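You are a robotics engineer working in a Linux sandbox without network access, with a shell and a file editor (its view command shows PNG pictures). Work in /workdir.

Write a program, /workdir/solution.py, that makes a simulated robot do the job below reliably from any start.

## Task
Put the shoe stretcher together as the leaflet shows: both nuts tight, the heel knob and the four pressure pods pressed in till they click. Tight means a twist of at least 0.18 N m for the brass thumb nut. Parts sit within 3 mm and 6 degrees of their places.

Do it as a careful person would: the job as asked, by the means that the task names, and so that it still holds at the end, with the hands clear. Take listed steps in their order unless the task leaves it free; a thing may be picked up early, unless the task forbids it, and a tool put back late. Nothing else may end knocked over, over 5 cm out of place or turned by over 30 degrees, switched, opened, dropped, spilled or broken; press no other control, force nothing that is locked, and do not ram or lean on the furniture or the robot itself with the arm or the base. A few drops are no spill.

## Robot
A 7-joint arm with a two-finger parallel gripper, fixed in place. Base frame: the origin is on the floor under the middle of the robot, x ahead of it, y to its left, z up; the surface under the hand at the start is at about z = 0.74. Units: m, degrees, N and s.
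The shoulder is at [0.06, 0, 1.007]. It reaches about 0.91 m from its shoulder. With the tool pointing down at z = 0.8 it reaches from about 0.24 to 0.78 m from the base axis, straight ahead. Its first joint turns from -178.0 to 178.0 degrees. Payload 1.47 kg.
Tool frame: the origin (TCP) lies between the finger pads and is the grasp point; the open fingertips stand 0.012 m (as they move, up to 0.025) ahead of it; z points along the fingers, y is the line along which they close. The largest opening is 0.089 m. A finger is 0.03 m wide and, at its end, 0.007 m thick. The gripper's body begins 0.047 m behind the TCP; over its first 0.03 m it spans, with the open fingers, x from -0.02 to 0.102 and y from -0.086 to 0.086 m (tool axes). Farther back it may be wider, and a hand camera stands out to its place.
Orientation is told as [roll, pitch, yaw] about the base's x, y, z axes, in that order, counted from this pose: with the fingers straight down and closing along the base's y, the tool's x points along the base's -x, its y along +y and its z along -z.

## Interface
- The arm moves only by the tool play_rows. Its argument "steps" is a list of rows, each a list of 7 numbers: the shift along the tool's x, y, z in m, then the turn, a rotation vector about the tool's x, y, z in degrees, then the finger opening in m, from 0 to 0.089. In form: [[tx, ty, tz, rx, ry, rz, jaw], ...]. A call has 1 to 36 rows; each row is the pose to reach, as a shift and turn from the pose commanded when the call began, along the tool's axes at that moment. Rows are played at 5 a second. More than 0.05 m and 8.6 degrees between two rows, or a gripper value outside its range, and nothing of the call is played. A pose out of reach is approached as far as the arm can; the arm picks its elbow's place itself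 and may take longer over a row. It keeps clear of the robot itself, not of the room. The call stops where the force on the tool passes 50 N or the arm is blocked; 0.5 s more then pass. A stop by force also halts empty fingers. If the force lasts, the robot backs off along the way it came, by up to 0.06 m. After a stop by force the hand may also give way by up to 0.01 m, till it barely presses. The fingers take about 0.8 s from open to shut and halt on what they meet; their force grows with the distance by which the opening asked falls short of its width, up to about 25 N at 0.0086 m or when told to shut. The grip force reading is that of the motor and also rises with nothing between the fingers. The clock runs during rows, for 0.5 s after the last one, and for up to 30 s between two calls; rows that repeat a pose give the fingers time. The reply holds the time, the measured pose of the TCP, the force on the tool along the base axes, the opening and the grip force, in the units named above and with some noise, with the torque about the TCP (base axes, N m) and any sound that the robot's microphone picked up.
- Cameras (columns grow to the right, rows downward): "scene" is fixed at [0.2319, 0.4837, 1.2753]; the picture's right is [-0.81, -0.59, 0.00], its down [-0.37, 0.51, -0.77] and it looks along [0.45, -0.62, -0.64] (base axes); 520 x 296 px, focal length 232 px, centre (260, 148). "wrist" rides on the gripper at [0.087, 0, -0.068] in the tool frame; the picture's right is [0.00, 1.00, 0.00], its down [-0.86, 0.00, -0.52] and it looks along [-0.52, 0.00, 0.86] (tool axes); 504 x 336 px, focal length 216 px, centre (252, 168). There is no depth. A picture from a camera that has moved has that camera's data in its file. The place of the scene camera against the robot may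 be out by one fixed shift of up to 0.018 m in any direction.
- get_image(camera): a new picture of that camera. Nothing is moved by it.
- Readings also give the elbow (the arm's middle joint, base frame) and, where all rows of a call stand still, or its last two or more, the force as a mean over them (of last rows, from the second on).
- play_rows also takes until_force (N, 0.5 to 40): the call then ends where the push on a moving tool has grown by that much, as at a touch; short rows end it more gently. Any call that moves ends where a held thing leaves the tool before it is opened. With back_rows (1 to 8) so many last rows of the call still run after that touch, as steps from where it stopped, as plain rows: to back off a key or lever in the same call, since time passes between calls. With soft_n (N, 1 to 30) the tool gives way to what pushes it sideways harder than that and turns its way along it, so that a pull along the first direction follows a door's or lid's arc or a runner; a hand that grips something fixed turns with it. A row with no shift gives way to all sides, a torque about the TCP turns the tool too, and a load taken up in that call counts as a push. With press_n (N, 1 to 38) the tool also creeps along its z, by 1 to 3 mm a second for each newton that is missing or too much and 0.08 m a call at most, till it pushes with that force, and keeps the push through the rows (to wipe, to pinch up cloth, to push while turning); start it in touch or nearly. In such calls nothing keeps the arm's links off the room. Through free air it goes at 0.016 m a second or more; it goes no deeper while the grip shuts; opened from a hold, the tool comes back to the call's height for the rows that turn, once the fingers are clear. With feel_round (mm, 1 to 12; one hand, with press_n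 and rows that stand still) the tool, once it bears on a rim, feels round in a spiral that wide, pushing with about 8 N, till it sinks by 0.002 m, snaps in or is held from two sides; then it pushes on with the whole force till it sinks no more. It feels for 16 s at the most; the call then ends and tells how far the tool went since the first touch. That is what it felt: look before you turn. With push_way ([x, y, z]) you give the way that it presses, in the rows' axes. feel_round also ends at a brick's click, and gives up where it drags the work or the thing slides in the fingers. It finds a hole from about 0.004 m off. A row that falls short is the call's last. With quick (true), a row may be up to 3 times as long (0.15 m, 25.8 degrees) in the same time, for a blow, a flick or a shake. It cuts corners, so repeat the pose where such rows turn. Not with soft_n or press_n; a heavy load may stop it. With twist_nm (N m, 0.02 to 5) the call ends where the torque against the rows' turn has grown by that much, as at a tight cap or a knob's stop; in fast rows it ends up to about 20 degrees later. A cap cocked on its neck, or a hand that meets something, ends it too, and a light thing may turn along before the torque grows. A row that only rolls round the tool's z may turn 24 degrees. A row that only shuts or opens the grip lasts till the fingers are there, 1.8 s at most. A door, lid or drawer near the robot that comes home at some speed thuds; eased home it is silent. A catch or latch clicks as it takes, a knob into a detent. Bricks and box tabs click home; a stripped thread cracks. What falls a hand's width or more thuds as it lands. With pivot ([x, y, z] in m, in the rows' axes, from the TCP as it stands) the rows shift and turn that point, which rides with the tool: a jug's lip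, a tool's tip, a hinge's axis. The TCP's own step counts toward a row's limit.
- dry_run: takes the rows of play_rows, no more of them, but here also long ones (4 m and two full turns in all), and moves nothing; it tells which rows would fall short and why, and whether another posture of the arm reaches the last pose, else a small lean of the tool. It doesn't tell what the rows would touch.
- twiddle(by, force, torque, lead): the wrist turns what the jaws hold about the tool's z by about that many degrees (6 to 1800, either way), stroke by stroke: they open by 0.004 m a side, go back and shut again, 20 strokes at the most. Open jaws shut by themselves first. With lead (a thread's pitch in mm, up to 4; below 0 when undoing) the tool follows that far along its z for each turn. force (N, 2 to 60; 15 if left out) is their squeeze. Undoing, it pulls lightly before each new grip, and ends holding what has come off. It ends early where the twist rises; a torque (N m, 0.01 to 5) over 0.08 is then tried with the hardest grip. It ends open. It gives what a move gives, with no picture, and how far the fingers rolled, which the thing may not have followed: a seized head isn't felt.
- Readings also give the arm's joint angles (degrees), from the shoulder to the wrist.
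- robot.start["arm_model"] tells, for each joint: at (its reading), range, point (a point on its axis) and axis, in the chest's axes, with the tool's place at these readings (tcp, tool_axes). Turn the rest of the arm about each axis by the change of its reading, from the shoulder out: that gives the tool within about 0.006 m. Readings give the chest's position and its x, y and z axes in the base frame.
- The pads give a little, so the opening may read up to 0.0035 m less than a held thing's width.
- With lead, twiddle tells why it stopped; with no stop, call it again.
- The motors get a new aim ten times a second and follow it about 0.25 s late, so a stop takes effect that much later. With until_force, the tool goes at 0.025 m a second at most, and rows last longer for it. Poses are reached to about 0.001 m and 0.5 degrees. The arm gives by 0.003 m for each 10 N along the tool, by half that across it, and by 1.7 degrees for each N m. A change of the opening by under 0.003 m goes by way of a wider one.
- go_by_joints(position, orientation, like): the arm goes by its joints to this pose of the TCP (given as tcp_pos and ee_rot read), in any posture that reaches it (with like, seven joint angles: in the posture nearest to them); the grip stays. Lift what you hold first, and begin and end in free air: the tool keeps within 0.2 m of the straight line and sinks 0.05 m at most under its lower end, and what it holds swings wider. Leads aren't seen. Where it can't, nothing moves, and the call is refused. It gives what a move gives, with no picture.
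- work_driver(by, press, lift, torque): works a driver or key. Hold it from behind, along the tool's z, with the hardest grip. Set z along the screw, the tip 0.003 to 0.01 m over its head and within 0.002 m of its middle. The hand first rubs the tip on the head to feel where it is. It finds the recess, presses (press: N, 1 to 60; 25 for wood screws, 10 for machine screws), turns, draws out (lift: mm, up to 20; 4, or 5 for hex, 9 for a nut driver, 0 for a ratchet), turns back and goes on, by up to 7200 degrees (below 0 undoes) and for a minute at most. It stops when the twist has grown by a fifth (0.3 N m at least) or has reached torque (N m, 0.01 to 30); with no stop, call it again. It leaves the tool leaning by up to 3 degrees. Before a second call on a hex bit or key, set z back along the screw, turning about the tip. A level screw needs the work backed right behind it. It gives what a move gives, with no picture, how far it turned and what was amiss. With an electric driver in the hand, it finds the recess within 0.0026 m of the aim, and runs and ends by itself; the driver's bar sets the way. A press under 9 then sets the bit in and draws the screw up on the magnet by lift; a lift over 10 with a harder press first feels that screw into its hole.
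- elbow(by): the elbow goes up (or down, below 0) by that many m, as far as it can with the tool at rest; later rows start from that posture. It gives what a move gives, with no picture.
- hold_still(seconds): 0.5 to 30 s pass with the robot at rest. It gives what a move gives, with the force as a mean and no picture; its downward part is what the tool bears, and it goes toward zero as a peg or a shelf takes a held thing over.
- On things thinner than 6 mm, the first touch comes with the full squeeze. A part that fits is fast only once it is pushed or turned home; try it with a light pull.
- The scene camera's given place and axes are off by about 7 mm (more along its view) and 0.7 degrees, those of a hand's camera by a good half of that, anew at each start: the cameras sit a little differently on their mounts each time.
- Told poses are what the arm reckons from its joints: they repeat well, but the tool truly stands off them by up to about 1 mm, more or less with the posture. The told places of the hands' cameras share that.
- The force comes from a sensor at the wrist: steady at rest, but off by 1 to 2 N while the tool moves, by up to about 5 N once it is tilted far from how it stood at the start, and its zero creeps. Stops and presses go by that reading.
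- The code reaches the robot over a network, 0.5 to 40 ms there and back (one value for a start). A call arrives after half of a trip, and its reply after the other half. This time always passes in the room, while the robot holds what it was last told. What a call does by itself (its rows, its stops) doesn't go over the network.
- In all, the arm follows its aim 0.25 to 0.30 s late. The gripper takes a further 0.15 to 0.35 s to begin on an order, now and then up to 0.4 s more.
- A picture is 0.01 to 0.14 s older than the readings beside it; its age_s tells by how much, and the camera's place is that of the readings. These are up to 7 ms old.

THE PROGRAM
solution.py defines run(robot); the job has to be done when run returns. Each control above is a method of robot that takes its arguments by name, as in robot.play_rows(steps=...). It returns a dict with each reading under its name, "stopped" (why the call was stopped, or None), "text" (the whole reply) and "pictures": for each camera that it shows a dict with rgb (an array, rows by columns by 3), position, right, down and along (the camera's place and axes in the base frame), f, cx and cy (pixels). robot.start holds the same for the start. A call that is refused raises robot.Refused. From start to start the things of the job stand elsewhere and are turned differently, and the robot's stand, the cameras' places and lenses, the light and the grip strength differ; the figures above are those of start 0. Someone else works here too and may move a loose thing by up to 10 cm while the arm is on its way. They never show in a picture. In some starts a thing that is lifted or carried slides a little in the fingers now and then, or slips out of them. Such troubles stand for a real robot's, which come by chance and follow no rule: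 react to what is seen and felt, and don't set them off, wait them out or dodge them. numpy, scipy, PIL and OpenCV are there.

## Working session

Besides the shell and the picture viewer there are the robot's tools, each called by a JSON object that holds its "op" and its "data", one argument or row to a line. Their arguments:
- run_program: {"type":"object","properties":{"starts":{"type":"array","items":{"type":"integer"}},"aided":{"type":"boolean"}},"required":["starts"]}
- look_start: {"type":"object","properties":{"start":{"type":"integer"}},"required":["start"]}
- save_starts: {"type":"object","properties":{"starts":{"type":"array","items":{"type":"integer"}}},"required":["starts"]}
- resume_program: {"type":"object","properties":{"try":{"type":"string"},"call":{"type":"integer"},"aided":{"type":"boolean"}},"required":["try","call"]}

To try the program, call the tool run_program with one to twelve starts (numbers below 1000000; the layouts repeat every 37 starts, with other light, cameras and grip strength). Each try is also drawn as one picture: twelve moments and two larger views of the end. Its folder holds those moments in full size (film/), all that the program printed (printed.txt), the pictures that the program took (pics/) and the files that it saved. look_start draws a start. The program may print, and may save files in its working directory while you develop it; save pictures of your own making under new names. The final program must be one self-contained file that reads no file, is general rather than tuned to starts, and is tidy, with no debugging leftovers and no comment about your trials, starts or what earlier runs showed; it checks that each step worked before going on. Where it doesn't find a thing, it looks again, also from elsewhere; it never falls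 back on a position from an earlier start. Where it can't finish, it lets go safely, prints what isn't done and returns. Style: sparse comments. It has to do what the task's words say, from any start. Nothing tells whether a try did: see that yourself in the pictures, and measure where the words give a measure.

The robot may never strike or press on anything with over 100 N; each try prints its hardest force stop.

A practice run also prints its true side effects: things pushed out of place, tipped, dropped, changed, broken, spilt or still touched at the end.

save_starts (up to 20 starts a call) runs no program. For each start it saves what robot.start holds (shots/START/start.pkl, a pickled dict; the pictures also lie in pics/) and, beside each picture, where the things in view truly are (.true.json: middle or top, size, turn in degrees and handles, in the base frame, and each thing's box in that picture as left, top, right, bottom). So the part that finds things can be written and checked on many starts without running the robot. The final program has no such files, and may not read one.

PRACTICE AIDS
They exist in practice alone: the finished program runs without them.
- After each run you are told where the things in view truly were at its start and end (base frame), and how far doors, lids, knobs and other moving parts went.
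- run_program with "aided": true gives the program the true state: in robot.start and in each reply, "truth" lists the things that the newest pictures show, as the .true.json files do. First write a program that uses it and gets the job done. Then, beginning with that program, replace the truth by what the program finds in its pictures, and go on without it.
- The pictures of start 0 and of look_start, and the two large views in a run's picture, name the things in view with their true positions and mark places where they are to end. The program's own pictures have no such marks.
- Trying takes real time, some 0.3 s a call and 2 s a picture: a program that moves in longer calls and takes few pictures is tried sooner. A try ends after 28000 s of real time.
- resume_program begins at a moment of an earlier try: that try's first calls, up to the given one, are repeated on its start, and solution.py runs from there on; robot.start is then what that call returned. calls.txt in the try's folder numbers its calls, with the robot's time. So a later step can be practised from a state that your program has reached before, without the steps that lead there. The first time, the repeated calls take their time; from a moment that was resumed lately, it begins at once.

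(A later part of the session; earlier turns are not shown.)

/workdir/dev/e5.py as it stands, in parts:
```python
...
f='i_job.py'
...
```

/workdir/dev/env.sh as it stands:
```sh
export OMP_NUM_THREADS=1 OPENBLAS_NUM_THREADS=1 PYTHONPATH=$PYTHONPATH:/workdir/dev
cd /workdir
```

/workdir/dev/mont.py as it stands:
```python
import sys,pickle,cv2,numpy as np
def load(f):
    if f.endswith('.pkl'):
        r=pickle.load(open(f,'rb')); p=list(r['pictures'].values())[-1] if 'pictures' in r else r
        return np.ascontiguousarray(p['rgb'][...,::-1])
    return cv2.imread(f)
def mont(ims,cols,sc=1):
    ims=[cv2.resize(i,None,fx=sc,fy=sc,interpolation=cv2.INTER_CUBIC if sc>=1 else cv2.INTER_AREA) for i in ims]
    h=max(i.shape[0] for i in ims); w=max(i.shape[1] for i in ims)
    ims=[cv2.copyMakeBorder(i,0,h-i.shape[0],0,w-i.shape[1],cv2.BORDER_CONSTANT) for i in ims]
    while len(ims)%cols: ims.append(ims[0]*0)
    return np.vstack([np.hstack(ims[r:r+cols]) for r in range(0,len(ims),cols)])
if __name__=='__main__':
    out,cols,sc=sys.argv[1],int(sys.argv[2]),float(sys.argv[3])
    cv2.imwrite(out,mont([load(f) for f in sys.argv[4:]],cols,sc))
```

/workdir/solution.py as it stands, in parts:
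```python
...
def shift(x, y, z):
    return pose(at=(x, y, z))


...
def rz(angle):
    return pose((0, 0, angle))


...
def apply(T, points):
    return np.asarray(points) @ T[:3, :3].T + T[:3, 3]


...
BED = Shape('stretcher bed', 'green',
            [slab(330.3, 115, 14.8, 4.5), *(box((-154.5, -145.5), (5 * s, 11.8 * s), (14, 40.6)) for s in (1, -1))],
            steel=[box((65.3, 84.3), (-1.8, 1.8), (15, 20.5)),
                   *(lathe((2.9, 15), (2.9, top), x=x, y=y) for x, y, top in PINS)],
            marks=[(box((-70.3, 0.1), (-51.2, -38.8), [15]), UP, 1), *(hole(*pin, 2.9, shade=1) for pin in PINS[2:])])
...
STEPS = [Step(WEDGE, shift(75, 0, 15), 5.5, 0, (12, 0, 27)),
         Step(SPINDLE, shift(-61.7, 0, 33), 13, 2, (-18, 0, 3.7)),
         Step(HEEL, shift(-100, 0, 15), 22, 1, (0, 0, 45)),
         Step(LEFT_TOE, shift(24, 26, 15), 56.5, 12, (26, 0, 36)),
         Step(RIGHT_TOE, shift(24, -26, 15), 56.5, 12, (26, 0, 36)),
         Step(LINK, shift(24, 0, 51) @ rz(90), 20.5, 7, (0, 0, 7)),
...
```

View /workdir/pics/sheet.png

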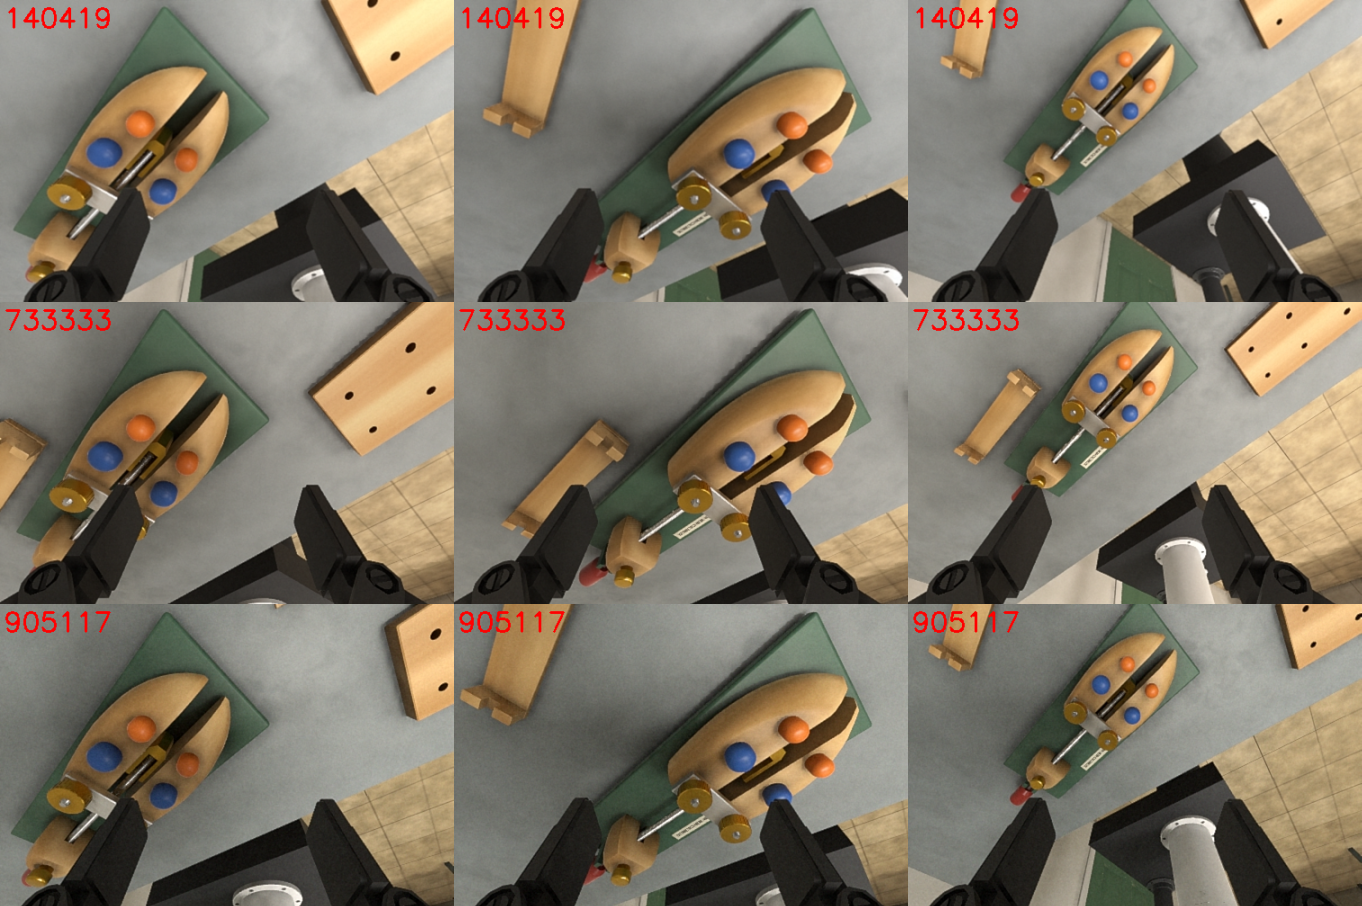

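```bash
cd /workdir && . dev/env.sh && python - <<'E'
import glob,cv2
from mont import mont
ims=[]
for n,k in [(140419,334),(251903,172),(251903,260),(377771,258),(468011,132),(468011,421),(68213,278)]:
    fs=sorted(glob.glob(f'runs/039_start{n}/pics/*_wrist.png'),key=lambda f:int(f.split('/')[-1].split('_')[0])); ns=[int(f.split('/')[-1].split('_')[0]) for f in fs]; i=ns.index(k)
    for j in (i-5,i-2,i-1,i):
        im=cv2.imread(fs[j]); cv2.putText(im,f'{n} #{ns[j]}',(4,30),0,1,(0,0,255),2); ims.append(im)
cv2.imwrite('pics/sheet.png',mont(ims,4,.62))
E
python - <<'E'
from lib import *
# bed, wedge, spindle, heel, link, left, right, then small parts; x, y in mm, turn
D={7411:[(362,413,-50),(411,356,-51),(322,461,-50),(296,492,-50),(378,395,-50),(438,369,-50),(393,332,-50),(397,412),(427,378),(447,345),(358,378),(386,345),(415,320),(297,490)],
23057:[(318,353,134),(266,406,135),(362,308,134),(389,280,134),(301,370,135),(240,392,135),(281,433,134),(283,352),(252,384),(259,443),(320,388),(289,420),(230,415),(387,282)],
68213:[(437,406,-44),(491,354,-43),(394,449,-44),(364,476,-44),(455,389,-44),(517,370,-44),(476,327,-45),(473,408),(504,378),(527,347),(436,370),(468,340),(499,317),(366,475)],
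140419:[(431,63,-87),(435,-11,-87),(428,124,-87),(427,165,-87),(433,39,-87),(464,-18,-87),(406,-20,-87),(406,38),(460,-4),(458,41),(409,-6),(427,163)],
251903:[(342,407,-49),(391,351,-49),(301,454,-49),(274,484,-49),(358,389,-49),(417,364,-49),(375,326,-49),(338,372),(367,339),(397,314),(377,406),(405,373),(426,340),(276,483)],
377771:[(269,422,135),(216,475,135),(312,378,135),(341,349,135),(253,439,135),(190,460,135),(232,501,135),(271,457),(240,489),(209,512),(234,421),(203,452),(180,483),(340,351)],
468011:[(488,290,-42),(544,240,-42),(443,331,-42),(413,359,-42),(506,275,-42),(569,256,-42),(530,213,-42),(488,254),(556,264),(580,234),(523,293),(521,225),(554,204),(414,357)],
590327:[(366,433,-63),(400,366,-63),(338,488,-63),(319,524,-63),(376,412,-63),(430,373,-63),(379,346,-62),(400,424),(375,361),(432,348),(354,400),(420,385),(398,330),(320,522)],
733333:[(444,-130,-91),(443,-205,-90),(445,-68,-91),(445,-27,-91),(443,-153,-91),(471,-213,-91),(414,-211,-91),(470,-154),(468,-198),(462,-236),(417,-197),(422,-235),(445,-29)],
905117:[(395,-4,-82),None,(386,58,-82),(380,97,-81),(398,-27,-81),(435,-81,-82),(378,-90,-82),(373,-31),(424,-23),(381,95)]}
for n,d in D.items():
    B=shift(*d[0][:2],0)@rz(d[0][2])@shift(*-BED.middle*[1,1,0]); goals=np.array([apply(B@s.seat,s.shape.middle)[:2] for s in STEPS])
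    print(n,'max mm',round(max(norm(goals-p[:2],axis=1).min() for p in d[1:] if p),1),'max deg',max(abs(p[2]-d[0][2]) for p in d[1:7] if p))
E
grep -n -i "print(\|open(\|pickle\|imwrite\|truth\|start [0-9]\|debug\|TODO" solution.py; grep -c "#" solution.py; sed -n '/^def run/,$p' solution.py; python -m pyflakes solution.py 2>&1 | head -3
```

```text
7411 max mm 1.6 max deg 1
23057 max mm 1.3 max deg 1
68213 max mm 1.4 max deg 1
140419 max mm 1.4 max deg 0
251903 max mm 1.4 max deg 0
377771 max mm 1.2 max deg 0
468011 max mm 1.2 max deg 0
590327 max mm 1.8 max deg 1
733333 max mm 1.3 max deg 1
905117 max mm 1.2 max deg 1
1588:            print('A thumb nut is as tight as the fingers can turn it, which may be less than is asked.')
1775:                print(f'The {step.shape.name} is not seen to sit in its place.')
1778:        print(f'Not done: {left}. It stopped because {reason}.')
12
def run(robot):
    fitter = Fitter(robot)
    try:
        fitter.get_bearings()
        fitter.assemble()
        for number, step in enumerate(STEPS[:3]):
            if not fitter.sits(number):
                print(f'The {step.shape.name} is not seen to sit in its place.')
    except Exception as reason:
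        left = ', '.join(step.shape.name for step in STEPS[len(fitter.placed):]) or 'the last check'
        print(f'Not done: {left}. It stopped because {reason}.')
    with suppress(Setback, robot.Refused):
        fitter.recover()
        fitter.travel(fitter.overlooking(bearing(fitter.arm.T[:3, 3] - SHOULDER), 450, 22))
python3.13: No module named pyflakes
```

View /workdir/pics/sheet.png

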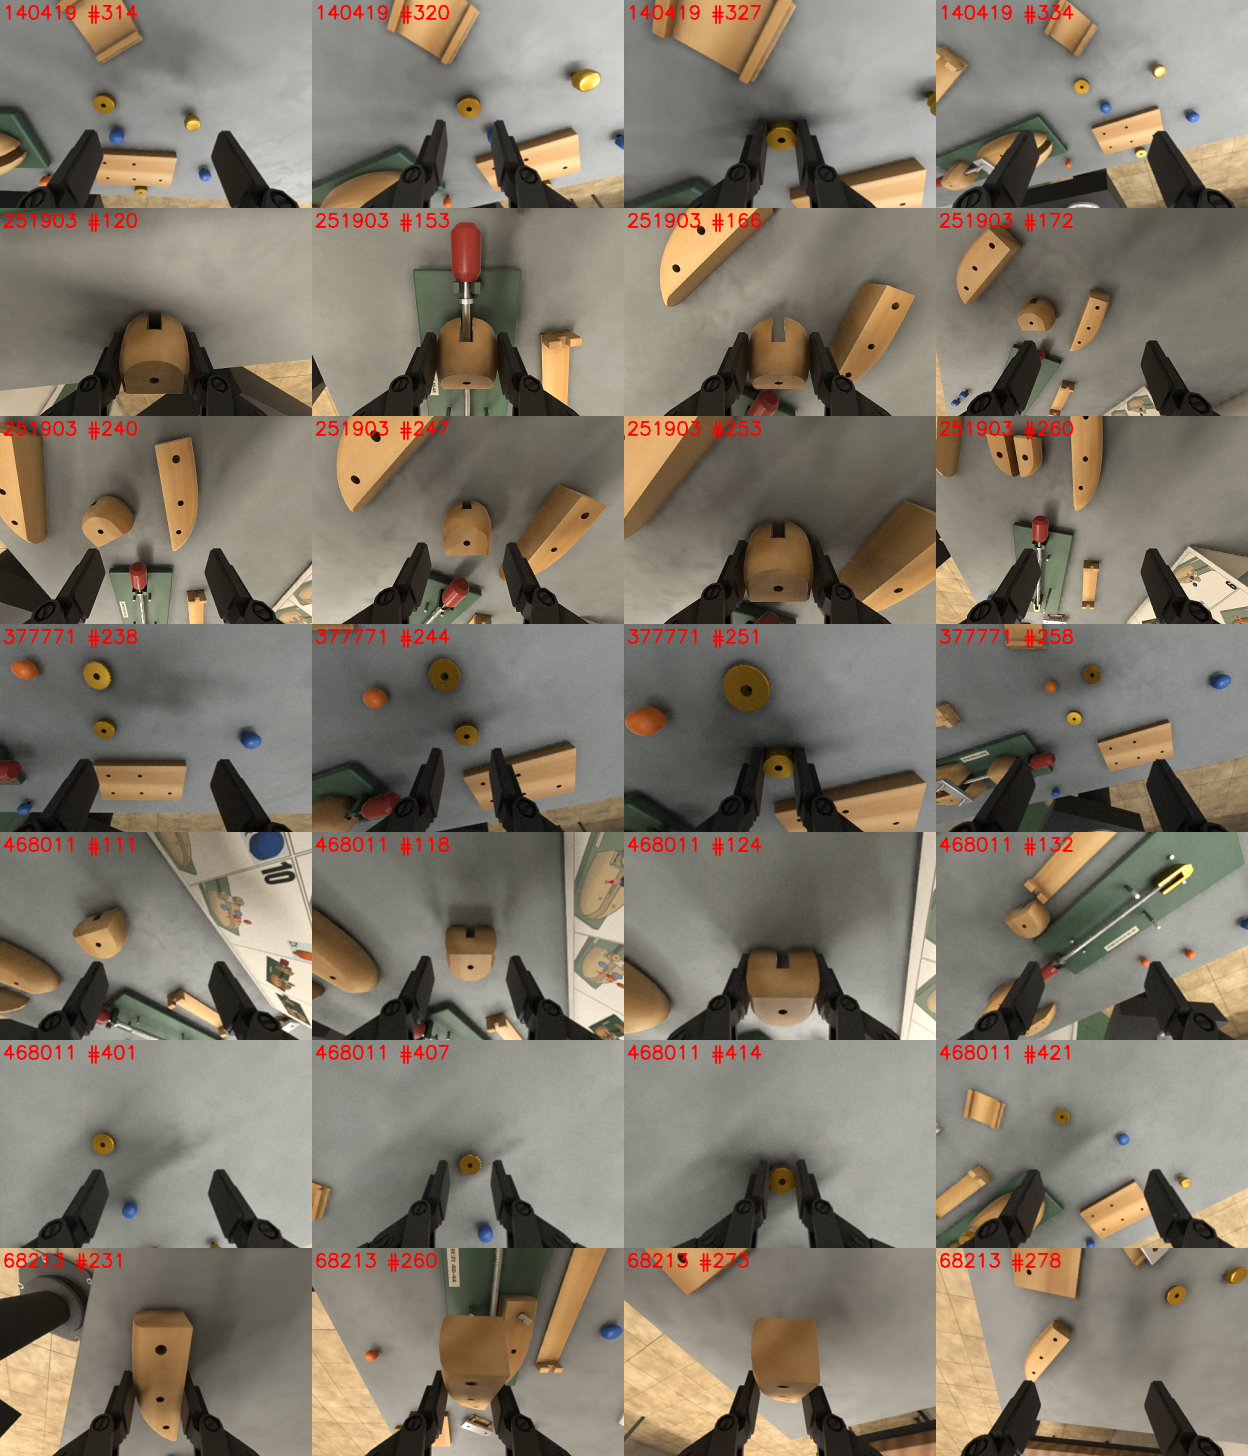

